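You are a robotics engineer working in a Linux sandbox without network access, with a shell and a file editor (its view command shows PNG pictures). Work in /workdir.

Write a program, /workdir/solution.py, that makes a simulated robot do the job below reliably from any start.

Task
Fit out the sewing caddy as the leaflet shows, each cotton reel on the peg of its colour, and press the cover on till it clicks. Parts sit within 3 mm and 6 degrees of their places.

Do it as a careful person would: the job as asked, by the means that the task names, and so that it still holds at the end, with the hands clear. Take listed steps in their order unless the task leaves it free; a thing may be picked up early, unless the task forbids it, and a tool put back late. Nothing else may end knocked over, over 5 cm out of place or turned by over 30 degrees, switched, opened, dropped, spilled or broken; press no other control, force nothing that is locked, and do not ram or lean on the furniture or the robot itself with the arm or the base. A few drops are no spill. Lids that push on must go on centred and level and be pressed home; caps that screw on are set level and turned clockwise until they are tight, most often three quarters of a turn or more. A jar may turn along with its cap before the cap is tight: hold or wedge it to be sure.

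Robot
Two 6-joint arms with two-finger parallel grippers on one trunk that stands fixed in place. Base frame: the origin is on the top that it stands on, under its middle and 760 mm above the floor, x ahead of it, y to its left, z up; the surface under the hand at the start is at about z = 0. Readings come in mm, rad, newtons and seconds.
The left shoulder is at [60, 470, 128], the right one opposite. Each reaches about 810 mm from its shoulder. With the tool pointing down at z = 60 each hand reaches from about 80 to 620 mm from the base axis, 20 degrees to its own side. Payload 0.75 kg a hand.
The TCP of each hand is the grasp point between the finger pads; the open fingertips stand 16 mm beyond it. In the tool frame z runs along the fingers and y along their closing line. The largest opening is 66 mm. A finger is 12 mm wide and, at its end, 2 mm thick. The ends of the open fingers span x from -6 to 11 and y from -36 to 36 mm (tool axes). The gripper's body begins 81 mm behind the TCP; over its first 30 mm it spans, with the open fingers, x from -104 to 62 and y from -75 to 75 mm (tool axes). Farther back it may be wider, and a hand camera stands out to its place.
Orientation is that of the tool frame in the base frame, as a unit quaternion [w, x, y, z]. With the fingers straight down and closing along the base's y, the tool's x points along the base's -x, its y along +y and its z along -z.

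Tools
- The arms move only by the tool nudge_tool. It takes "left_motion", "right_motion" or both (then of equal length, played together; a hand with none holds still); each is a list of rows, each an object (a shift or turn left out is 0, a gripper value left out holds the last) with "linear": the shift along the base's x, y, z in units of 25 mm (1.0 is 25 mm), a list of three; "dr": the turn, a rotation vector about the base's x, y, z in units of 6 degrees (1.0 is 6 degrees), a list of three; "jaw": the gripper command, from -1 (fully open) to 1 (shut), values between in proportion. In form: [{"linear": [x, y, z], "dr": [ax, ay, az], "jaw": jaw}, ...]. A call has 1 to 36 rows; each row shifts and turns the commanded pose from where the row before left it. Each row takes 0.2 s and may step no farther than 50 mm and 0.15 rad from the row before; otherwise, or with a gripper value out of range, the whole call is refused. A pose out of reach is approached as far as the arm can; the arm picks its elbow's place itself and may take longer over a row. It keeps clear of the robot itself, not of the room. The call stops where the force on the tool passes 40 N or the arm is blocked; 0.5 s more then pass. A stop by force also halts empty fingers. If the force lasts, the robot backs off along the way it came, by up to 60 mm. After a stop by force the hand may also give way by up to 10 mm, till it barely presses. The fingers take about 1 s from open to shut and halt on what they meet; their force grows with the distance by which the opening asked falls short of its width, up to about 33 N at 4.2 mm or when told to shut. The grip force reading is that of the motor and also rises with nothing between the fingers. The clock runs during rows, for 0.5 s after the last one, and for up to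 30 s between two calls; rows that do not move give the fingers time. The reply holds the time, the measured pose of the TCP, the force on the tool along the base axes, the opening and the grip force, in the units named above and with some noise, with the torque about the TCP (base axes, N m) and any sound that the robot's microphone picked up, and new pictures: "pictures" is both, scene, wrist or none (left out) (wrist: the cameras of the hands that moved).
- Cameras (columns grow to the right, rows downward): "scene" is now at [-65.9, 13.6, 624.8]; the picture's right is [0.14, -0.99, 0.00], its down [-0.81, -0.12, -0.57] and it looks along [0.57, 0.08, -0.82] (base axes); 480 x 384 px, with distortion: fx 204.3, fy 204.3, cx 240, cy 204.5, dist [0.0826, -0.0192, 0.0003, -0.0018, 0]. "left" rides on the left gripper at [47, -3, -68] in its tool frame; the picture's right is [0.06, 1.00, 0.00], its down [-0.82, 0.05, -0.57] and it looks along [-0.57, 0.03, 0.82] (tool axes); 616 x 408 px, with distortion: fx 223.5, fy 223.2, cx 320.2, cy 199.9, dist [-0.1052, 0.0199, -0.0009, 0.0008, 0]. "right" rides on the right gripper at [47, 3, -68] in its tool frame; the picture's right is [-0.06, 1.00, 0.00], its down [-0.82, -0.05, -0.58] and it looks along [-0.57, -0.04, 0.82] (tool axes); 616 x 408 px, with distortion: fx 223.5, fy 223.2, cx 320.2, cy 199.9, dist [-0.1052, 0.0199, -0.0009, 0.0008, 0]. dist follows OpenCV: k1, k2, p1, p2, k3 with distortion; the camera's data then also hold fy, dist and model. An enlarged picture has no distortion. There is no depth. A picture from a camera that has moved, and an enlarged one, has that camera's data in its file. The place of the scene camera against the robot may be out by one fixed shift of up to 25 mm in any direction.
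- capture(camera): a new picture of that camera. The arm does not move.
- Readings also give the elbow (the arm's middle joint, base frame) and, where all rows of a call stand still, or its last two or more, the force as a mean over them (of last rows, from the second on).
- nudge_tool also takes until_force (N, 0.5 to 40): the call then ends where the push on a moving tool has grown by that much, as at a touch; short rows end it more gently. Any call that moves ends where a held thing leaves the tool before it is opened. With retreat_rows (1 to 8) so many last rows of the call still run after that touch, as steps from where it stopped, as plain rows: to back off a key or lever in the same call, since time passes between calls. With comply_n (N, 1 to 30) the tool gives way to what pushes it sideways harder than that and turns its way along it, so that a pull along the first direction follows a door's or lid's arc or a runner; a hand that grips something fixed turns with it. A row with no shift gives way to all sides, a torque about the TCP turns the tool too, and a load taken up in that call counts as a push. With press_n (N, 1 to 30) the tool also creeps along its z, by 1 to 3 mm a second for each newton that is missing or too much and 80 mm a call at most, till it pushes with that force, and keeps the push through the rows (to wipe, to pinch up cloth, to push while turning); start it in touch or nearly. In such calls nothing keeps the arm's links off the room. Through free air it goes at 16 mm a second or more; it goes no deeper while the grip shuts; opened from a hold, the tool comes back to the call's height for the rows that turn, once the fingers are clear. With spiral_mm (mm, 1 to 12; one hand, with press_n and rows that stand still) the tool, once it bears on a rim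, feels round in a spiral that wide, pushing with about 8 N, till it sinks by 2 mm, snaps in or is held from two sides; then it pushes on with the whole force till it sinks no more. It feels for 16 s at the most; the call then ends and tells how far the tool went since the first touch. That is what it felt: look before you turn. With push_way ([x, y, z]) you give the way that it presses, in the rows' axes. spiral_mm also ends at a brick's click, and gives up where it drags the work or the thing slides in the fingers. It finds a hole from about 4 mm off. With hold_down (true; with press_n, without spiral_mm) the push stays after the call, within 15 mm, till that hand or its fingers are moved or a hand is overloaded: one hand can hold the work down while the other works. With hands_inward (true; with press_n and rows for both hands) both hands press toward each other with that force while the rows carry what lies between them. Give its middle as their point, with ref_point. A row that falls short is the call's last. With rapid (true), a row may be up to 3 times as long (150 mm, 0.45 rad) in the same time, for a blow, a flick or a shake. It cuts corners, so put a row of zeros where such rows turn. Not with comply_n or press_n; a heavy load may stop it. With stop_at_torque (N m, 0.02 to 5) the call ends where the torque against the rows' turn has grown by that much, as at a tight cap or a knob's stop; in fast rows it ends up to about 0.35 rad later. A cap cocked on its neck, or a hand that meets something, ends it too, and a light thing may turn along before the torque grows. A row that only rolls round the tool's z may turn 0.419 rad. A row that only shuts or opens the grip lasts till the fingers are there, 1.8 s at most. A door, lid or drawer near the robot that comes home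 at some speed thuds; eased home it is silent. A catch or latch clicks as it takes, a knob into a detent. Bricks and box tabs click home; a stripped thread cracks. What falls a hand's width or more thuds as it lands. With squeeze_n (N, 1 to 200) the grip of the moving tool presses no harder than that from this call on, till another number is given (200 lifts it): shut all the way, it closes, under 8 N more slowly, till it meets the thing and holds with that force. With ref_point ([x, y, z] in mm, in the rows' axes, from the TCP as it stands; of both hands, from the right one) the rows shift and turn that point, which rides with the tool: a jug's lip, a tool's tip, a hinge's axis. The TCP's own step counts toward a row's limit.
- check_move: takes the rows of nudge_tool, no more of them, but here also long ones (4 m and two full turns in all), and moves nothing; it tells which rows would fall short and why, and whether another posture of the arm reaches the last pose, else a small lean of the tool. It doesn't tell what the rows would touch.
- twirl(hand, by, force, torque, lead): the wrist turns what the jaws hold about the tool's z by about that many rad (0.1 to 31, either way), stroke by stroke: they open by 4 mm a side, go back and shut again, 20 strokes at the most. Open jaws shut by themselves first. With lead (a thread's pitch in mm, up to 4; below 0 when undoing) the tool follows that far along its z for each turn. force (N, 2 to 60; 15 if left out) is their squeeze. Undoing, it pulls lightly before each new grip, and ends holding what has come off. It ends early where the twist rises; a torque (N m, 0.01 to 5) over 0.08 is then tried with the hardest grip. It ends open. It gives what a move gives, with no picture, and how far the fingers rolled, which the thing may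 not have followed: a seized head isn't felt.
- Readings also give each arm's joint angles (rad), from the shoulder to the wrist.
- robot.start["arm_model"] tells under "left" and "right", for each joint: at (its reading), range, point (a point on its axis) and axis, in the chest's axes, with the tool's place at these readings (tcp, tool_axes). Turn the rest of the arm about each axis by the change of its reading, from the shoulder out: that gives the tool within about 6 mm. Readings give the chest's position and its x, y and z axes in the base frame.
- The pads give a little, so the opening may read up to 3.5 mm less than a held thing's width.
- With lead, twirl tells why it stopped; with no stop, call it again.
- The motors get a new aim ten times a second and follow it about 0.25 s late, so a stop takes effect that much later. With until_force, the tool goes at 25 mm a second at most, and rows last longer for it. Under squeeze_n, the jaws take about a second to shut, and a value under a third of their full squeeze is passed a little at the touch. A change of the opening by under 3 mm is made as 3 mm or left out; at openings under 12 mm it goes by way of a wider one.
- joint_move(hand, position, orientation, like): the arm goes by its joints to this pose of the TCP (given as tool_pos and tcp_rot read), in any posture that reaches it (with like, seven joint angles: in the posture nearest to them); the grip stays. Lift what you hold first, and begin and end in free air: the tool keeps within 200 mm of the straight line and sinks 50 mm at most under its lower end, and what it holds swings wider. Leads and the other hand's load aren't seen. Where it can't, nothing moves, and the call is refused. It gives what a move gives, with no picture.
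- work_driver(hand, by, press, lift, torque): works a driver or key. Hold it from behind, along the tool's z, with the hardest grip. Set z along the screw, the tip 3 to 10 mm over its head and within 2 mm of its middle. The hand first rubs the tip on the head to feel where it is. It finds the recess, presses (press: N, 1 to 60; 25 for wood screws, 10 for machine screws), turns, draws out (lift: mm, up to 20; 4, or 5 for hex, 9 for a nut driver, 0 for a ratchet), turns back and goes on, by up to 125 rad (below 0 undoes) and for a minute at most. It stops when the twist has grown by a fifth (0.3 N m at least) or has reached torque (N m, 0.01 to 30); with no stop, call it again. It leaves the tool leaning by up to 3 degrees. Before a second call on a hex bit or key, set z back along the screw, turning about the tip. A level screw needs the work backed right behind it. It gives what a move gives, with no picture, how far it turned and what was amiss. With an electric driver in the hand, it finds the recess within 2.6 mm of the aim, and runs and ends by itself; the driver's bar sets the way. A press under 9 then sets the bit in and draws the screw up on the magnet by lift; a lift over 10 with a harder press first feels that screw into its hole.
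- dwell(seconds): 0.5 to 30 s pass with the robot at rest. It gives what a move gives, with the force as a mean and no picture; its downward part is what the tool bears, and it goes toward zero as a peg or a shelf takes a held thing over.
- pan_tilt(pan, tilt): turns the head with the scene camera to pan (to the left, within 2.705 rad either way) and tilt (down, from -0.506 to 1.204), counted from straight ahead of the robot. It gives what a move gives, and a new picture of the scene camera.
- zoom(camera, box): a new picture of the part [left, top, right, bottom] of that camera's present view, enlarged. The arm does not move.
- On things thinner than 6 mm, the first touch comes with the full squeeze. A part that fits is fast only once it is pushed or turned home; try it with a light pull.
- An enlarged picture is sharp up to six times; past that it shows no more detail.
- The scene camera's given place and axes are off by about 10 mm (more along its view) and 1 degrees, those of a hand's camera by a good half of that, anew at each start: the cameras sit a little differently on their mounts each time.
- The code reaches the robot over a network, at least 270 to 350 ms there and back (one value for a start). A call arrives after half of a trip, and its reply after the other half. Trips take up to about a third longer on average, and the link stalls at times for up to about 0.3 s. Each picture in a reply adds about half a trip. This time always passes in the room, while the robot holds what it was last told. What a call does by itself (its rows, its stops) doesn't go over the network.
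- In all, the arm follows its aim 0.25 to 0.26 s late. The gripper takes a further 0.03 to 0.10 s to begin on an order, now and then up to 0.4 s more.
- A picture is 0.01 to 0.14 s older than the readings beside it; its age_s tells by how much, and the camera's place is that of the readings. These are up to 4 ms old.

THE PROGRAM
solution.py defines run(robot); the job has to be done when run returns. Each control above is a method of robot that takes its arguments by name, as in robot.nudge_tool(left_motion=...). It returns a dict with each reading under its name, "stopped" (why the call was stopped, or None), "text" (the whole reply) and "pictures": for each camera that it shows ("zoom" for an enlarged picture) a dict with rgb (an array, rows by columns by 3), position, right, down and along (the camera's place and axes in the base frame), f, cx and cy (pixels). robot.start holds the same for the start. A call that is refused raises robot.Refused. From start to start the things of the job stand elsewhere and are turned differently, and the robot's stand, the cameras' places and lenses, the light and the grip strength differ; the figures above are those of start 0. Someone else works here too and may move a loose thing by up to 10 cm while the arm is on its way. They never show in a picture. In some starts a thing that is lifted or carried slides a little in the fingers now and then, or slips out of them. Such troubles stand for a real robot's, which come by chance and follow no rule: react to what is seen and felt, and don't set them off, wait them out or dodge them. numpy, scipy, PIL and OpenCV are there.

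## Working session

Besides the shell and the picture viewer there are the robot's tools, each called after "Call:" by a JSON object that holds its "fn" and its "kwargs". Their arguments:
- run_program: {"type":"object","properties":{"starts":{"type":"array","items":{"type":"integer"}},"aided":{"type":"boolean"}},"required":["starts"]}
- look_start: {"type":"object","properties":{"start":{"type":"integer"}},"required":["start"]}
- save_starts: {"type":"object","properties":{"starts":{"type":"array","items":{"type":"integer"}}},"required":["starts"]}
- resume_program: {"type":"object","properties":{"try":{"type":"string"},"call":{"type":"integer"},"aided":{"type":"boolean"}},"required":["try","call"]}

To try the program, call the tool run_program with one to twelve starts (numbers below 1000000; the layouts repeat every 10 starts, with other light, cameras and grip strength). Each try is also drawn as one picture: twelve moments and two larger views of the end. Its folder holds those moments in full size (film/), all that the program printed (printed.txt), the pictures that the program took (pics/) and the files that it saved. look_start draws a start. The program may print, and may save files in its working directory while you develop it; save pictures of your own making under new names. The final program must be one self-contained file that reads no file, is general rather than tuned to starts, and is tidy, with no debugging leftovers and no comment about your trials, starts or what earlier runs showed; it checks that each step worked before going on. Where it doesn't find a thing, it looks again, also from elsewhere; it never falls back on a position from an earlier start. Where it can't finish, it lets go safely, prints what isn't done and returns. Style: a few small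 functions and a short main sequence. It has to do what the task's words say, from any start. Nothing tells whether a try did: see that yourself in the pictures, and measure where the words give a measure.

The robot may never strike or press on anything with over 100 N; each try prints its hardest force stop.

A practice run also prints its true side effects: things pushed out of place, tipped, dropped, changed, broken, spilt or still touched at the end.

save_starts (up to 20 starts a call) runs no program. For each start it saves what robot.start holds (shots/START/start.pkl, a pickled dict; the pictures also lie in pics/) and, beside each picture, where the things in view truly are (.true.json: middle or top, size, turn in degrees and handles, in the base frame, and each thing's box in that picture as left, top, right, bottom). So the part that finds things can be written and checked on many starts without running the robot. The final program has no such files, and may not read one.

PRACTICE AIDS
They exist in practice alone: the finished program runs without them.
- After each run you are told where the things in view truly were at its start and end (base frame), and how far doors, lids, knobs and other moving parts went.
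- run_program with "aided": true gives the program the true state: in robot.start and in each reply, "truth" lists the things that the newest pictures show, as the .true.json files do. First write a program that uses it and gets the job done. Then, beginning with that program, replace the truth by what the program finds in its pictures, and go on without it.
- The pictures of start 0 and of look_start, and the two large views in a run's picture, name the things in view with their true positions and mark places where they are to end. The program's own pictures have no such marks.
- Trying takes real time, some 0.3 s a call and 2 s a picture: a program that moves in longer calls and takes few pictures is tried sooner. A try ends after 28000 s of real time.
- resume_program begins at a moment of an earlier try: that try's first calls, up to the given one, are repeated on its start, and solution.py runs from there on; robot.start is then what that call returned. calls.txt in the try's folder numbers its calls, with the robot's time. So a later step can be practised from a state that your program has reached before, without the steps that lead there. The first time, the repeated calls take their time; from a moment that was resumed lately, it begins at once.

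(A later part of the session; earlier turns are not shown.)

```bash
cd /workdir; cat src/35_find.py src/40_arm.py
```

```text
# ---------------------------------------------------------------- finding things

BOARD = np.array([[-100, -365], [245, 327]])
BOARD_TOP = 9.2
WORK_AREA = np.mgrid[-310:331:160, -420:521:235, 0:61:60].reshape(3, -1).T
OUTLOOKS = ((0, 0), (0, 230), (170, 230), (170, 400), (0, 400), (-170, 180), (170, 0), (-120, -60),
            (100, -250), (-80, -250))
TILTS = [pose(turn=2 * np.pi * k / count * Z) @ pose(turn=tilt * DEG * Y)
         for tilt, count in ((0, 1), (20, 8), (42, 12), (65, 16), (90, 24)) for k in range(count)]


def floor_under(point):
    return BOARD_TOP * ((point[..., :2] > BOARD[0]) & (point[..., :2] < BOARD[1])).all(axis=-1)


def in_work_area(point):
    """Whether a point lies in reach before the leaflet and the robot."""
    x, y = point[..., 0], point[..., 1]
    return (x > np.where(y > 80, -300, -190)) & (x < np.where(y > 150, 325, 255)) & (y > -420) & (y < 520)


def white_balance(shot):
    """The gains that make the board's mat grey in a picture of the caddy."""
    points = np.mgrid[-90:235:8, -150:320:8, 9:10].reshape(3, -1).T
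    pixels = shot.project(points)
    rgb = shot.sample(pixels[shot.within(pixels)][None])[0]
    rgb = rgb[rgb.min(axis=1) > .6 * rgb.max(axis=1)]
    return shot.gains * [.98, 1, 1.02] / np.median(rgb / rgb.mean(axis=1, keepdims=True), axis=0)


def grain(rgb, *maps):
    """Edges as complex numbers: the size tells how clear each is, the angle is twice its own."""
    layers = np.dstack([np.log(rgb + 8), *(cv2.GaussianBlur(m, (0, 0), .8) / 2 for m in maps)])
    gx, gy = (cv2.Sobel(layers, -1, *order) for order in ((1, 0), (0, 1)))
    edge = ((gx + 1j * gy) ** 2).sum(axis=2)
    return edge / (abs(edge) + .5)


def blobs(shot, kind, most, explained):
    """Points at the middles of the clearest patches that have a part's colour and size."""
    colour, radius, _ = kind.mark
    radius *= shot.f[0] / np.linalg.norm(shot.on_level(shot.size[None] / 2, 0) - shot.eye) / 3
    like = likeness(shot.rgb, colour) * (1 - explained) * (abs(grain(shot.rgb)) if colour == GREY else 1)
    like = cv2.resize(like, None, fx=1 / 3, fy=1 / 3, interpolation=cv2.INTER_AREA)
    response = np.subtract(*(cv2.GaussianBlur(like, (0, 0), k * radius) for k in (.6, 1.5)))
    peaks = (response == cv2.dilate(response, np.ones((int(radius) + 3,) * 2))) & (response > .04)
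    pixels = np.argwhere(peaks)[np.argsort(-response[peaks])][:, ::-1] * 3. + 1
    points = shot.on_level(pixels, 20) if len(pixels) else np.zeros((0, 3))
    return points[in_work_area(points)][:most]


class Window:
    """The edges and colours round a point of a picture, over which a part's likeness is slid."""

    def __init__(self, shot, kind, point, reach):
        self.kind, self.scale = kind, 1.2
        self.shot = shot.patch(point, np.linalg.norm(kind.half) * 1.7 + reach, self.scale)
        self.colours = np.unique(kind.shape.colour[kind.shape.spot_face])
        light = np.log(self.shot.rgb.sum(axis=2) + 24)
        dark = np.clip(4 * (cv2.GaussianBlur(light, (0, 0), 4) - light), 0, 1)
        maps = [dark if c == DARK else likeness(self.shot.rgb, c) for c in self.colours]
        edges = grain(self.shot.rgb, *(m for m, c in zip(maps, self.colours) if c < DARK))
        self.maps = np.float32([edges.real, edges.imag, *maps])

    def slide(self, T, reach):
        """The merit of the best shift of pose T across the view, and the shifted pose."""
        shape, n = self.kind.shape, int(reach * self.scale)
        windows = np.lib.stride_tricks.sliding_window_view(self.maps, (2 * n + 1,) * 2, (1, 2))

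        def total(channels, pixels, weights):
            column, row = np.clip(np.round(pixels).astype(int) - n, 0, windows.shape[1] - 1).T
            return np.maximum(np.tensordot(np.float32(weights), windows[channels, row, column], 1), 0)

        eye = apply(inverse(T), self.shot.eye)
        points, tangents, _ = shape.edges(eye)
        pixels, _, out = self.shot.frame(apply(T, points), tangents @ T[:3, :3].T)
        angle = (out @ [1, 1j]) ** 2 / len(out)
        merit = total(np.repeat([0, 1], len(out)), np.r_[pixels, pixels], np.r_[angle.real, angle.imag])
        weight = (unit(eye - shape.spot) * shape.normal[shape.spot_face]).sum(axis=1)
        seen = weight > .2
        colour = np.searchsorted(self.colours, shape.colour[shape.spot_face[seen]])
        weight = weight[seen] / np.sqrt(np.bincount(colour, weight[seen]))[colour]
        merit *= total(2 + colour, self.shot.project(apply(T, shape.spot[seen])), weight / weight.sum()) ** 1.5
        merit *= min(len(out) / self.kind.outline, 1) ** .5
        row, column = np.unravel_index(merit.argmax(), merit.shape)
        return merit.max(), pose(self.shot.camera[:3, :2] @ [column - n, row - n] / self.scale) @ T


def resting(kind, T, eye):
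    """Pose T, slid along the line of sight until the part rests on what is under it."""
    T, ray = T.copy(), T[:3, 3] - eye
    for _ in range(2):
        T[:3, 3] += ray * (floor_under(T[:3, 3]) + kind.depth(T) - T[2, 3]) / ray[2]
    return T


def slack(kind, T, shift, height, tilt):
    """The covariance of a part's rough pose; a round part's turn about its axis does not show."""
    cov = spread(shift, shift, height, tilt, tilt, tilt)
    if kind.round:
        cov[3:, 3:] -= .999 * cov[3, 3] * np.outer(T[:3, 2], T[:3, 2])
    return cov


def identify(shot, kind, point, reach=12):
    """The merit and the pose with which a round part best explains the picture near a point."""
    def rated(T, reach):
        merit, T = window.slide(T, reach)
        leaning = .9 - .06 * kind.half[2] / kind.half[0]
        return merit * (1.1 if T[2, 2] > .998 else 1 if abs(T[2, 2]) < .15 else leaning), T

    window = Window(shot, kind, point, reach)
    rough = [rated(resting(kind, pose(point - T[:3, :3] @ kind.mark[2]) @ T, shot.eye), reach) for T in TILTS]
    results = [(0, rough[0][1])]
    for k, (merit, T) in enumerate(rough[:1] + sorted(rough[1:], key=first, reverse=True)[:3]):
        if merit > .08:
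            T = resting(kind, T, shot.eye)
            found = fit([shot.patch(T[:3, 3], 45, 1.6)], kind.shape, T, slack(kind, T, 4, 2, 8 if k else .2),
                        reaches=(4, 3, 2, 2))
            results.append((rated(found.pose, 1)[0] * found.share ** .3, found.pose))
    return max(results, key=first)


def first(pair):
    return pair[0]


def long_parts(shot, kind, explained):
    """Merits and poses of a long part, tried beside every long straight edge in the picture."""
    _, beside, ridge = kind.mark
    grey = cv2.normalize(np.log(shot.rgb[..., 0] + 8), None, 0, 255, cv2.NORM_MINMAX, cv2.CV_8U)
    ends = cv2.createLineSegmentDetector().detect(grey)[0].reshape(-1, 2, 2).astype(float)
    ends = ends[explained[shot.index(ends.mean(axis=1))] == 0]
    ends = shot.on_level(ends.reshape(-1, 2), kind.foot + kind.half[2] + ridge[2]).reshape(-1, 2, 3)
    grid = np.array([(side * beside + x, y, 0) for side in (1, -1) for x in (-2, 0, 2) for y in range(-84, 85, 4)])
    rough, tried = [], []
    for a, b in ends:
        if np.linalg.norm(b - a) > 25 and in_work_area((a + b) / 2):
            for turn in np.arange(2 // len(kind.turns)) * np.pi + np.arctan2(*(b - a)[1::-1]) + np.pi / 2:
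                T = pose((a + b) / 2 - ridge, turn * Z)
                guesses = poses(apply(T, grid), Rotation.from_rotvec([turn * Z] * len(grid)))
                scores = shot.scores(kind.shape, T, guesses, 2)
                rough.append((scores.max(), guesses[scores.argmax()]))
    for _, T in sorted(rough, key=first, reverse=True):
        if len(tried) < 10 and all(np.linalg.norm(gap(T, other)[:3]) > 4 for other in tried):
            tried.append(T)
            found = fit([shot], kind.shape, T, spread(4, 4, 1, .3, .3, 2), reaches=(6, 4, 3, 2))
            yield found.share * shot.agreement(kind.shape, found.pose), found.pose


def recognise(shot, wanted, known):
    """Finds the wanted parts, where the known things do not already explain the picture."""
    explained, wanted, found = np.zeros(shot.rgb.shape[:2], np.uint8), list(wanted), []
    for shape, T in known:
        explained |= shot.showing(shape, T)
    for group in ([RACK], [COVER], [LONG], [SHORT], [kind for kind in wanted if kind.round]):
        candidates = []
        for kind in filter(wanted.__contains__, dict.fromkeys(group)):
            if kind.round:
                points = blobs(shot, kind, 30 if kind is BOBBIN else 6, explained)
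                candidates += [(*identify(shot, kind, point), kind) for point in points]
            else:
                candidates += [(*pair, kind) for pair in long_parts(shot, kind, explained)]
        for merit, T, kind in sorted(candidates, key=first, reverse=True):
            if kind in wanted and merit > (.12 if kind.round else .35):
                own = shot.showing(kind.shape, T)
                if (own & explained).sum() < .5 * own.sum():
                    wanted.remove(kind)
                    found.append((kind, T))
                    explained |= own
    return found, explained


# ---------------------------------------------------------------- the arms

JOINTS = [0, 1, 3, 4, 5, 6]
UPPER_ARM, FOREARM, HAND = np.array([59.55, 0, 300]), 300, 199.75
SAG = np.array([0, 39, 34, 100, 75, 0]) * 1e-6      # rad by which a joint gives, per mm of lever
GIVE = np.array([4, 4, 4, 15, 15, 15]) * 1e-6       # the same for each N that the tool pushes with
FRICTION = np.array([4.5, 10.3, 8, .6, .5, 3]) * 1e-3 # rad by which a joint trails its command
LEARNING = np.array([0, .3, .3, .5, .5, 0])         # share of a joint's miss that is made up for
WIDEST, EMPTY = 66, .9   # the opening of the open fingers, and the most that empty shut ones read

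# Sections of a finger from its tip back: z, then x from and to, then y beyond half the opening.
FINGER = ((15.6, -1.4, 8.5, 0, 2), (-10, -10.7, 13.7, 2.6, 13.2), (-25, -16.2, 16.7, 4.1, 19.8),
          (-50, -25.3, 21.8, 6.7, 30.7))


def jaw(opening):
    return max(1 - 2 * float(opening) / WIDEST, -1)


def fingers(opening):
    faces = []
    for side in (1, -1):
        rings = [[(x, side * (opening / 2 + y), z)
                  for x, y in ((x0, y0), (x1, y0), (x1, y1), (x0, y1))[::side]]
                 for z, x0, x1, y0, y1 in FINGER]
        faces += loft(rings, 'dark none none')
    return Shape(faces, 1.5)


def camera_of(picture):
    axes = np.array([picture['right'], picture['down'], picture['along']]).T
    return pose(picture['position'], Rotation.from_matrix(axes).as_rotvec())


def box_round(wide, points, least=60):
    """The box of a wide view that holds the points, as far as they are in view."""
    pixels = np.clip(wide.project(points), 0, wide.size)
    low, high = pixels.min(axis=0), pixels.max(axis=0)
    half = wide.size / 2 * min(max(*((high - low) / wide.size), least / wide.size[1]), 1)
    middle = np.clip((low + high) / 2, half, wide.size - half)
    return [int(v) for v in np.r_[middle - half, middle + half]]


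def enlarge(robot, head, points):
    picture = robot.zoom(camera='scene', box=box_round(head, points))['pictures']['zoom']
    return Shot(picture, head.camera, head.gains)


def mosaic(robot, head, points):
    """A sharp picture of all the points in the head's view, pieced together from enlarged ones."""
    pixels, tile = np.clip(head.project(points), 0, head.size), head.size // 6
    low, high = pixels.min(axis=0), pixels.max(axis=0)
    low, high = np.minimum(low, head.size - tile), np.maximum(high - tile, 0)
    counts = np.ceil(abs(high - low) / (.85 * tile)).astype(int) + 1
    pictures = [robot.zoom(camera='scene', box=[int(v) for v in np.r_[corner, corner + tile]])['pictures']['zoom']
                for corner in itertools.product(*map(np.linspace, low, high, counts))]
    f = min(5.5 * head.f[0], 1200)
    scales = np.array([[f / p['f']] for p in pictures])
    corners = -scales * [(p['cx'], p['cy']) for p in pictures]
    origin = corners.min(axis=0)
    size = tuple(((corners + scales * head.size).max(axis=0) - origin).astype(int))
    ramps = [np.minimum(np.arange(1, n + 1), np.arange(n, 0, -1)) for n in head.size[::-1]]
    weight, total = np.float32(np.minimum.outer(*ramps))[..., None], 1e-6
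    for picture, scale, corner in zip(pictures, scales, corners):
        warp = np.c_[scale * np.eye(2), corner - origin + (scale - 1) / 2]
        total = total + cv2.warpAffine(np.dstack([picture['rgb'] * weight, weight]), warp, size)
    whole = {'rgb': total[..., :3] / total[..., 3:], 'f': f, 'cx': -origin[0], 'cy': -origin[1]}
    return Shot(whole, head.camera, head.gains)


class Arm:
    """One arm, with the errors of its base, its joints and its camera's mount as far as known."""

    def __init__(self, robot, side):
        self.robot, self.side, self.base = robot, side, np.eye(4)
        model = robot.start['arm_model'][side]
        self.root = np.add(robot.start['chest position'], model['point'][1])
        self.limits = np.array(model['range'])[JOINTS]
        self.error = np.zeros(15)
        self.cov = np.diag(np.r_[20, 20, 4, np.array([2, .6, .8, 3.5, 2, 2]) * DEG,
                                 6, 4, 12, np.full(3, .6 * DEG)] ** 2)
        self.heard = ''
        self.note(robot.start)
        self.lens = robot.start['pictures'][side]
        self.mount = inverse(self.reading) @ camera_of(self.lens)
        self.command, self.bias, self.gains = None, np.zeros(6), np.ones(3)

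    def chain(self, q):
        """Tool poses in the robot's own frame for rows of joint angles."""
        q = np.atleast_2d(q)
        upper = Rotation.from_euler('ZY', np.c_[-q[:, 0], q[:, 1]])
        fore = upper * Rotation.from_rotvec(q[:, 2:3] * Y)
        tool = fore * Rotation.from_euler('ZYZ', q[:, 3:] * [-1, 1, -1])
        return poses(self.root + upper.apply(UPPER_ARM) + fore.apply(FOREARM * Z)
                     + tool.apply(HAND * Z), tool)

    def unchain(self, T):
        """The joint angles for tool poses in the robot's own frame; out of reach, it stretches."""
        T = np.reshape(T, (-1, 4, 4))
        x, y, z = (T[:, :3, 3] - HAND * T[:, :3, 2] - self.root).T
        upper, far = np.linalg.norm(UPPER_ARM), np.sqrt(x * x + y * y + z * z)
        heading, slope = np.arctan2(y, x), np.arctan2(np.hypot(x, y), z)
        up, down = (np.arccos(np.clip((a * a + far * far - b * b) / (2 * a * far), -1, 1))
                    for a, b in ((upper, FOREARM), (FOREARM, upper)))
        shoulder = slope - up - np.arctan2(UPPER_ARM[0], UPPER_ARM[2])
        fore = Rotation.from_euler('ZY', np.c_[heading, slope + down])
        wrist = (fore.inv() * Rotation.from_matrix(T[:, :3, :3])).as_euler('ZYZ')
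        return np.c_[-heading, shoulder, slope + down - shoulder, wrist * [-1, 1, -1]]

    def joints(self, goals):
        return self.unchain(inverse(pose(self.error[:3]) @ self.base) @ goals) - self.error[3:9]

    def tools(self, path):
        return pose(self.error[:3]) @ self.base @ self.chain(path + self.error[3:9])

    def frames(self, error):
        """Where the tool and its camera are, given these errors."""
        tool = pose(error[:3]) @ self.base @ self.chain(self.q + error[3:9])[0]
        return tool, tool @ moved(self.mount, error[9:])

    @property
    def tool(self):
        return self.frames(self.error)[0]

    @property
    def shoulder(self):
        return apply(self.base, self.root) + self.error[:3]

    def bearing(self, point):
        return np.arctan2(*(point - self.shoulder)[1::-1])

    def note(self, reply):
        w, *xyz = reply[f'{self.side}_tcp_rot']
        self.reading = pose(reply[f'{self.side}_tool_pos'], Rotation.from_quat([*xyz, w]).as_rotvec())
        self.q = self.unchain(self.reading)[0]
        self.opening, self.reply = reply[f'{self.side}_gripper_width'], reply
        self.heard += reply.get('heard', '')

    def send(self, rows, **options):
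        self.note(self.robot.nudge_tool(**{f'{self.side}_motion': rows}, **options))
        return self.reply['stopped']

    def levers(self, q, along=0):
        """By how many mm a point on the tool's z rises for each rad of each joint."""
        def height(angles):
            return (self.chain(angles) @ [0, 0, along, 1])[:, 2]
        return np.stack([height(q + d) - height(q) for d in 1e-3 * np.eye(6)], axis=1) * 1e3

    def sagging(self, q):
        """The commands at which the joints rest at angles q."""
        return q + SAG * self.levers(q, -110) + self.bias

    def anchor(self):
        """Sets the commanded pose anew, so that it is known; to be done in free air."""
        self.command = self.chain(self.sagging(self.q[None]))[0]
        x, y, z, w = Rotation.from_matrix(self.command[:3, :3]).as_quat().tolist()
        self.note(self.robot.joint_move(hand=self.side, position=self.command[:3, 3].tolist(),
                                        orientation=[w, x, y, z]))

    def route(self, goals, pace):
        """Joint angles row by row: along straight lines, or by the joints where the tool turns far."""
        here, path, t = self.tool, [self.q], np.linspace(0, 1, 41)[:, None]
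        for goal in goals:
            step = gap(here, goal)
            if np.linalg.norm(step[3:]) < .2:
                fine = self.joints(np.array([moved(here, step * k) for k in t]))
            else:
                T = self.chain(path[-1] + t * (self.joints(goal) - path[-1]))
                T[:, 2, 3] = np.maximum(T[:, 2, 3], np.linspace(T[0, 2, 3], T[-1, 2, 3], len(T)))
                fine = self.unchain(T)
            T = self.chain(fine)
            shifts = np.linalg.norm(np.diff(T[:, :3, 3], axis=0), axis=1)
            turns = np.linalg.norm(np.diff(T[:, :3, :3], axis=0), axis=(1, 2)) / np.sqrt(2)
            cost = np.r_[0, np.cumsum(np.maximum(shifts / pace, turns / .11) + 1e-6)]
            marks = np.linspace(0, cost[-1], int(cost[-1]) + 2)[1:]
            path += list(np.transpose([np.interp(marks, cost, angles) for angles in fine.T]))
            here = goal

    def follow(self, path, opening=None, free=True, **options):
        """Follows rows of joint angles, leading each joint by its sag and friction; tells of a stop."""
        leads = list(itertools.accumulate(np.diff(path, axis=0), initial=np.zeros(6),
                                          func=lambda lead, step: np.clip(lead + step / .001, -1, 1)))
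        leads = np.array(leads[1:] + [leads[-1]] * 2 + [leads[-1] * [0, 0, 0, 1, 1, 1]])
        rows = []
        for T in self.chain(self.sagging(np.r_[path[1:], [path[-1]] * 3]) + leads * FRICTION):
            step, self.command = gap(self.command, T), T
            parts = int(max(np.linalg.norm(step[:3]) / 49, np.linalg.norm(step[3:]) / .149)) + 1
            rows += [{'linear': (step[:3] / 25 / parts).tolist(),
                      'dr': (step[3:] / (6 * DEG) / parts).tolist()}] * parts
        if opening is not None:
            rows[0] = {**rows[0], 'jaw': jaw(opening)}
        for start in range(0, len(rows), 36):
            if self.send(rows[start:start + 36], **options):
                self.command = self.chain(self.sagging(self.q[None]))[0]
                return self.reply['stopped']
        if free:
            self.bias = np.clip(self.bias + (path[-1] - self.q) * LEARNING, -.03, .03)
        return None

    def go(self, *goals, pace=32, **options):
        return self.follow(self.route(goals, pace), **options)

    def ease(self, goal, point, **options):
        """Brings a point of the tool a short way to its place in the goal, and the tool to its heading.

        This is done by the wrist, which has little friction; the shoulder helps to change the height.
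        """
        def miss(angles):
            T = self.tools(angles)[0]
            return np.r_[apply(goal, point) - apply(T, point), 100 * gap(T, goal)[5]]

        q = self.q.copy()
        sinks = abs(miss(q)[2]) > 1.5
        joints, rows = [1, 3, 4, 5][1 - sinks:], [2, 0, 1, 3][1 - sinks:]
        for _ in range(2):
            J = np.array([miss(q) - miss(q + d) for d in 1e-4 * np.eye(6)[joints]]).T[rows] * 1e4
            q[joints] += np.linalg.solve(J.T @ J + 100 * np.eye(len(rows)), J.T @ miss(q)[rows])
        return self.follow(np.linspace(self.q, q, 2 + sinks), **options)

    def settle(self, goal, point, within, span=0):
        """Brings a point of the tool, and a span each side of it, to the goal; tells if it is near."""
        for attempt in range(9):
            miss = apply(goal, point) - apply(self.tool, point)
            across = np.hypot(np.linalg.norm(miss[:2]), span * gap(self.tool, goal)[5] / 2)
            near = np.linalg.norm(miss) < 3.5
            if across < within and abs(miss[2]) < 1.5 or attempt == 8 or attempt > 2 and not near:
                return near
            if attempt < 2 and not near:
                self.go(goal, pace=8)
            else:
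                self.ease(goal, point)

    def press(self, force):
        """Pushes straight down with about this force, and eases off again."""
        q = self.q
        self.follow(np.linspace(q, q - GIVE * self.levers(q[None])[0] * force, 7), free=False)
        self.follow(np.array([self.q, self.q]), free=False)

    def grip(self, opening, **options):
        self.send([{'jaw': jaw(opening)}], **options)

    def view(self, picture, things=()):
        """A picture of the hand's camera, in which the fingers and these things may hide others."""
        tool, camera = self.frames(self.error)
        shot = Shot(picture, camera, self.gains)
        shot.blockers = [(fingers(self.opening), tool), *things]
        return shot

    def look(self, things=(), points=None):
        """Takes a picture, wide or enlarged on some points."""
        if points is None:
            picture = self.robot.capture(camera=self.side)['pictures'][self.side]
        else:
            box = box_round(self.view(self.lens), points, 80)
            picture = self.robot.zoom(camera=self.side, box=box)['pictures']['zoom']
        self.q = self.unchain(camera_of(picture) @ inverse(self.mount))[0]
        return self.view(picture, things)

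    def calibrate(self, shot, shape, carried=False):
        """Updates the errors from a picture of the caddy or of the fingers; tells if they were seen."""
        def seen(error):
            tool, camera = self.frames(error)
            return shot.camera @ inverse(camera) @ (tool if carried else np.eye(4))

        def slope(error):
            return np.array([gap(seen(error), seen(error + d)) for d in 1e-4 * np.eye(15)]).T * 1e4

        if not carried:
            self.cov[:3, :3] += .3 ** 2 * np.eye(3)
        J, error = slope(self.error), self.error
        cov = J @ self.cov @ J.T + spread(.6, .6, .6, .15, .15, .15)
        rough = np.trace(cov[:3, :3]) > 9
        found = (search if rough else fit)(*(shot if rough else [shot],), shape, seen(error), cov)
        if found.share < .4 or found.count < 40:
            return False
        noise = inverse(found.info / 3 + inverse(100 * cov)) + spread(.15, .15, .15, .07, .07, .07)
        for _ in range(3):
            J = slope(error)
            gain = self.cov @ J.T @ inverse(J @ self.cov @ J.T + noise)
            error = self.error + gain @ (gap(seen(error), found.pose) + J @ (error - self.error))
        self.error, self.cov = error, self.cov - gain @ J @ self.cov
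        return True
```

```bash
cd /workdir; cat src/50_setup.py src/55_plan.py src/60_bench.py
```

```text
# ---------------------------------------------------------------- getting ready

class Unfinished(Exception):
    """A step that could not be done."""


def around(T, *half):
    """The corners of a box about a pose."""
    return apply(T, np.array(list(itertools.product((-1, 1), repeat=3))) * half)


def park(arm):
    """Takes the arm up and out to its own side, clear of the work and of the head's view."""
    heading = arm.bearing(apply(arm.base, arm.root * [1, 1.2, 1] + 300 * X))
    rest = aim(apply(pose(arm.shoulder, heading * Z), [270, 0, 170]), heading, 0)
    if np.linalg.norm(gap(arm.tool, rest)) > 25:
        arm.go(raised(arm.tool, max(230 - arm.tool[2, 3], 0)), rest)


def find_tray(robot):
    """The head's wide view, and the tray's pose as the head sees it from the robot's frame."""
    for pan, tilt in ((.2, 1), (-.2, .9), (.6, .9)):
        picture = robot.pan_tilt(pan=pan, tilt=tilt)['pictures']['scene']
        wide = Shot(picture, camera_of(picture))
        mask = cv2.morphologyEx(np.uint8(likeness(wide.rgb, NAMES.index('tray')) > .5),
                                cv2.MORPH_OPEN, np.ones((3, 3)))
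        outlines = cv2.findContours(mask, cv2.RETR_EXTERNAL, cv2.CHAIN_APPROX_SIMPLE)[0]
        for outline in sorted(outlines, key=cv2.contourArea, reverse=True)[:3]:
            middle, size, angle = cv2.minAreaRect(np.float32(wide.on_level(outline[:, 0], 25)[:, :2]))
            angle = (angle + 90 * (size[0] > size[1]) + 90) % 180 - 90
            guesses = [pose((*middle, 0), (angle + turn) * DEG * Z) for turn in (0, 180)]
            shot = enlarge(robot, wide, around(guesses[0], 120, 160, 30))
            found = max((search(shot, TRAY, T, spread(8, 8, 15, 1, 1, 2)) for T in guesses),
                        key=lambda found: found.count)
            if found.share > .45:
                return wide, found.pose
    raise Unfinished('the tray was not found')


def viewpoint(point, heading, lean, distance):
    """The tool pose whose fingers point at a point from this far."""
    return aim(point, heading, lean) @ pose(-distance * Z)


def calibrate(arm):
    """Shows the hand's camera its own fingers, and the caddy from several sides."""
    inward, bearing = -np.sign(arm.root[1]), arm.bearing(np.zeros(3))
    views = ((0, 10, 170), (50, 15, 140), (-50, 25, 150), (10, 35, 170), (-90, 0, 140), (0, 0, 200))
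    fingers_seen = views_taken = 0
    for turn, lean, distance in views:
        arm.go(viewpoint((0, -30 * inward, 20), bearing + inward * turn * DEG, lean * DEG, distance))
        if fingers_seen < 2:
            shot = arm.look(points=around(arm.tool, 20, 55, 20))
            shot.blockers = []
            fingers_seen += arm.calibrate(shot, fingers(arm.opening), carried=True)
        shot = arm.look()
        if arm.calibrate(shot, TRAY):
            arm.gains, views_taken = white_balance(shot), views_taken + 1
        if views_taken == 4 and fingers_seen:
            return
    raise Unfinished(f'the {arm.side} arm could not be calibrated')


def get_ready(robot, arms):
    """Parks the arms, finds the caddy and takes it as the frame; gives the head's view."""
    for arm in arms:
        arm.anchor()
        park(arm)
    head, tray = find_tray(robot)
    head.camera = inverse(tray) @ head.camera
    head.gains = white_balance(head)
    for arm in arms:
        arm.base = inverse(pose(tray[:3, 3] * [1, 1, 0], np.arctan2(tray[1, 0], tray[0, 0]) * Z))
        calibrate(arm)
        park(arm)
    return head


# ---------------------------------------------------------------- planning grasps

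Plan = namedtuple('Plan', 'cost arm grasp start seat')
PINCH = np.array([3.5, 0, 13])   # the point of the tool that grips
CLEAR = 85                       # what is carried passes at this height
GRID = np.mgrid[-460:480, -620:640].transpose(1, 2, 0)
MARGINS = ((8, .3), (5, 1), (3, 3), (1, np.inf))  # mm round the hand, and the cost of lacking them
# Boxes of the hand behind its fingers: x from and to, half the width in y, z from and to.
HAND_BOXES = ((-34, 14, 80, -110, -76), (34, 66, 16, -113, -81), (-109, -54, 28, -150, -104),
              (-39, 39, 39, -230, -101), (-34, 24, 45, -80, -52))
HAND_BODY = Shape([face for x0, x1, y, z0, z1 in HAND_BOXES
                   for face in block((x1 - x0) / 2, y, 5, z0, z1, 'dark ' * 3, ((x0 + x1) / 2, 0))], 20)


def hand_points(opening):
    """Points on the surface of the hand."""
    z = np.r_[15.6:-10:-2.5, -10:-52:-5]
    x0, x1, y0, y1 = (np.interp(-z, *np.array(FINGER)[:, [0, k]].T * [[-1], [1]]) for k in range(1, 5))
    points = [np.c_[x0 + t * (x1 - x0), side * (opening / 2 + y), z]
              for t in np.linspace(0, 1, 5) for side in (1, -1) for y in (y0, y1)]
    for x0, x1, y, z0, z1 in HAND_BOXES:
        box = np.stack(np.meshgrid(*(np.linspace(a, b, (b - a) // 11 + 2)
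                                     for a, b in ((x0, x1), (-y, y), (z0, z1)))), axis=-1)
        points.append(box[(box == box.min(axis=(0, 1, 2))).any(axis=-1) | (box == box.max(axis=(0, 1, 2))).any(axis=-1)])
    return np.concatenate(points)


def ground(arms, shot, explained):
    """Heights of the board, the leaflet's stand, the robot, and whatever hides the desk behind."""
    x, y = GRID[..., 0], GRID[..., 1]
    heights = np.maximum(floor_under(GRID), 2.04 * (x - 254) * (y > -275) * (y < 150))
    bodies = [((215, 245), 11, 24), ((215, 305), 11, 24), (arms[0].base[:2, 3], 60, 700)]
    for arm in arms:
        bodies += [(arm.shoulder[:2], 110, 25), (arm.shoulder[:2], 100, 200)]
    for middle, radius, top in bodies:
        heights = np.maximum(heights, top * (np.linalg.norm(GRID - middle, axis=-1) < radius))
    behind = (x > 255) & (y >= 150)
    tint = shot.rgb / (shot.rgb.sum(axis=2, keepdims=True) + 1)
    cells = np.c_[GRID[behind], 0 * x[behind]]
    pixels = shot.project(cells)
    desk = np.median(tint[shot.index(pixels[shot.within(pixels) & (cells[:, 0] < 300)])], axis=0)
    bare = cv2.medianBlur(np.uint8(np.linalg.norm(tint - desk, axis=2) < .07) | explained, 9)
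    hidden = True
    for z in range(0, 240, 8):
        pixels = shot.project(cells + z * Z)
        hidden &= ~shot.within(pixels) | (bare[shot.index(pixels)] == 0)
        heights[behind] += hidden * np.where(shot.within(pixels), 4, 12)
    return heights


def relief(heights, things):
    """The height map with these things on it, widened by each of the margins."""
    tops = np.zeros(heights.shape, np.float32)
    quads = np.concatenate([apply(T, shape.quads) for shape, T in things])
    for quad in quads[np.argsort(quads[..., 2].max(axis=1))]:
        cv2.fillConvexPoly(tops, np.int32(8 * (quad[:, :2] - GRID[0, 0])[:, ::-1]), quad[:, 2].max(), shift=3)
    return [cv2.dilate(np.float32(np.maximum(tops, heights)) + r / 4,
                       cv2.getStructuringElement(cv2.MORPH_ELLIPSE, (2 * r + 1,) * 2)) for r, _ in MARGINS]


def room(body, tools, maps):
    """The least height of a body's points over each map, in each tool pose."""
    points = body @ tools[:, :3, :3].transpose(0, 2, 1) + tools[:, None, :3, 3]
    cells = np.clip(np.round(points[..., :2] - GRID[0, 0]), 0, np.array(GRID.shape[:2]) - 1).astype(int)
    return np.array([(points[..., 2] - heights[cells[..., 0], cells[..., 1]]).min(axis=1) for heights in maps])


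def headroom(tool):
    """How far the tool has to rise for its fingers to pass over everything."""
    return np.maximum(CLEAR + 12 - tool[..., 2, 3], 35)


def backed_off(tool):
    """Tool poses drawn back along the fingers till these pass over everything."""
    out = tool.copy()
    out[..., :3, 3] += tool[..., :3, 2] * headroom(tool)[..., None] / np.minimum(tool[..., 2:3, 2], -.3)
    return out


def strain(arm, tools, opening, maps, lift):
    """The cost of working in each tool pose, from the reach, the joints and the room for the hand."""
    cost = np.where(abs(tools[:, 2, 1]) < .3, 10 * tools[:, 2, 1] ** 2, np.inf)
    for T in (tools, raised(tools, lift), backed_off(tools)):
        q = arm.joints(T)
        reach = np.linalg.norm(T[:, :3, 3] - HAND * T[:, :3, 2] - arm.shoulder, axis=1)
        able = ((q > arm.limits[:, 0] + .15) & (q < arm.limits[:, 1] - .15)).all(axis=1)
        able &= (reach < 597) & (q[:, 4] > .3) & (abs(q[:, 3]) < 2) & (T[:, 2, 2] < -.45)
        cost += np.where(able, (np.maximum(reach - 540, 0) / 70) ** 2 + q ** 2 @ [0, 0, 0, .05, 0, .02], np.inf)
    able = np.isfinite(cost)
    rooms = room(hand_points(opening), tools[able], maps)
    cost[able] += np.where(rooms.T < 0, [penalty for _, penalty in MARGINS], 0).sum(axis=1)
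    return cost


def level(kind, T):
    """The same pose of a round part, spun so that its y axis is level."""
    return T @ pose(turn=np.arctan2(T[2, 1], T[2, 0]) * Z) if kind.round and T[2, 2] < .999 else T


def plan(arms, kind, start, seat, maps, failed=()):
    """The best way for an arm to take a part from one pose to another, unlike the grips that failed."""
    starts = np.array([level(kind, start @ end) @ turn for end in kind.ends for turn in kind.turns])
    seats, plans = level(kind, seat) @ kind.turns, []
    usual = 15 if seat[2, 2] > .5 else 75
    for lean, shallow in itertools.product(range(usual - 75, usual + 46, 5), (0, 2.5)):
        grasp = aim(kind.grip, kind.heading, lean * DEG) @ pose(-PINCH - shallow * Z)
        for arm in arms:
            pick, put = (strain(arm, T @ grasp, min(kind.width + spare, WIDEST), maps, CLEAR + kind.half[2] - T[0, 2, 3])
                         for T, spare in ((starts, 12), (seats, 5)))
            for tool in failed:
                pick += 3 * (np.linalg.norm((starts @ grasp - tool)[:, :3, :3], axis=(1, 2)) < .5)
            cost = pick.min() + put.min() + ((lean - usual) / 35) ** 2 + shallow
            plans.append(Plan(cost, arm, grasp, starts[pick.argmin()], seats[put.argmin()]))
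    return min(plans, key=first)


# ---------------------------------------------------------------- keeping track of the parts

class Retry(Exception):
    """Something is not as expected; the step is to be begun anew after a look at the bench."""


class Bench:
    """The arms, the head's view, and where the parts are believed to be."""

    def __init__(self, robot):
        self.robot, self.head, self.heights, self.load = robot, None, None, None
        self.arms = [Arm(robot, side) for side in ('left', 'right')]
        self.done, self.loose = [], []      # kinds and poses of the parts
        self.failed, self.vacant = [], []   # grips that failed, and places where the part was not

    @property
    def todo(self):
        return LEAFLET[len(self.done):]

    def things(self):
        """Shapes and poses of the tray and of all parts but the one being handled."""
        return [(TRAY, np.eye(4))] + [(kind.shape, T) for kind, T in self.done + self.loose]

    def maps(self):
        return relief(self.heights, self.things())

    def follow_tray(self, shot):
        """Corrects the head's pose from one of its pictures, as the tray has some play in its jig."""
        found = fit([shot], TRAY, np.eye(4), spread(1.5, 1.5, .01, .01, .01, .5))
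        if found.share > .5 and found.count > 60:
            self.head.camera = shot.camera = inverse(found.pose) @ shot.camera

    def follow_rack(self, shot):
        """Measures the rack anew, as it has some play on its pins."""
        rack = self.done[0][1]
        shot.blockers = [thing for thing in shot.blockers if thing[1] is not rack]
        found = fit([shot], RACK.shape, RACK_SEAT, spread(1, 1, .2, .1, .1, .5), rack, (4, 3, 2, 2))
        if found.share > .5 and found.count > 50:
            self.done[0] = RACK, found.pose

    def seat(self, step):
        """Where a part belongs; reels follow the rack."""
        return self.done[0][1] @ inverse(RACK_SEAT) @ step.seat if step.kind in REELS.values() else step.seat

    def survey(self):
        """Looks over the whole bench with the arms out of the way."""
        for arm in self.arms:
            park(arm)
        shot, self.loose = mosaic(self.robot, self.head, WORK_AREA), []
        self.loose, explained = recognise(shot, [step.kind for step in self.todo], self.things() + self.vacant)
        self.heights = ground(self.arms, shot, explained)

    def sweep(self, kind):
        """Seeks a part that the head does not see with the hands' cameras, from place after place."""
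        maps = self.maps()
        for x, y in OUTLOOKS:
            arm = self.arms[y < -100]
            park(self.arms[y >= -100])
            travel(arm, viewpoint((x, y, 0), arm.bearing((x, y, 0)), -10 * DEG, 190), maps, opening=WIDEST)
            shot = arm.look(points=around(pose((x, y, 0)), 110, 110, 30))
            for _, T in recognise(shot, [kind], self.things() + self.vacant)[0]:
                return T
        self.vacant = []
        raise Retry(f'the {kind.name} was not found')

    def claim(self, kind):
        """Takes a part of this kind off the list of loose ones and gives its pose."""
        for k, (other, _) in enumerate(self.loose):
            if other is kind:
                return self.loose.pop(k)[1]
        return self.sweep(kind)


def refine(shots, kind, T, cov):
    """A part's pose from close pictures: sought in a coarse copy of the first, then fitted in all."""
    size = min(np.linalg.norm(kind.half) + 15, 75)
    rough = search(shots[0].patch(T[:3, 3], size, 1.8), kind.shape, T, cov, 800, 2)
    near, far = (fit(shots, kind.shape, T, cov, start, (7, 5, 4, 3, 3), close=True) for start in (T, rough.pose))
    return far if far.count * far.share > 1.1 * near.count * near.share else near


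def confirm(shot, kind, T, cov):
    """The pose of a part that should be near pose T in a close picture; None if it is not there."""
    found = refine([shot], kind, T, cov)
    return found.pose if found.share * shot.agreement(kind.shape, found.pose) > .2 else None


def sight(bench, arm, kind, T):
    """The pose of a loose part that was last seen at pose T, from the hand's camera."""
    shot = arm.look(bench.things(), around(T, *kind.half + 22))
    if kind.round:
        merit, rough = identify(shot, kind, apply(T, kind.mark[2]), 14)
        cov = slack(kind, rough, 2, 2, .5 if rough[2, 2] > .998 else 4)
        found = refine([shot], kind, rough, cov).pose if merit > .12 else None
    else:
        found = confirm(shot, kind, T, spread(4, 4, 2, 1, 1, 2))
    if found is None:
        bench.vacant.append((kind.shape, T))
        raise Retry(f'the {kind.name} is not where it was')
    return found


def in_hand(arm, kind, held, shots):
    """The pose of the held part in the tool's frame, measured anew; it may have slid."""
    tool = arm.tool
    lever = np.cross(np.eye(3), held[:3, 3] - PINCH).T
    J = np.block([[tool[:3, :3], tool[:3, :3] @ lever], [np.zeros((3, 3)), tool[:3, :3]]])
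    found = refine(shots, kind, tool @ held, J @ spread(2, .7, 2, 1, 5, 1.5) @ J.T)
    if found.share < .5 and kind is not COVER:
        found = max(found, refine(shots, kind, tool @ held, J @ spread(5, .7, 5, 2, 15, 3) @ J.T),
                    key=lambda other: other.count * other.share)
    return inverse(tool) @ found.pose
```

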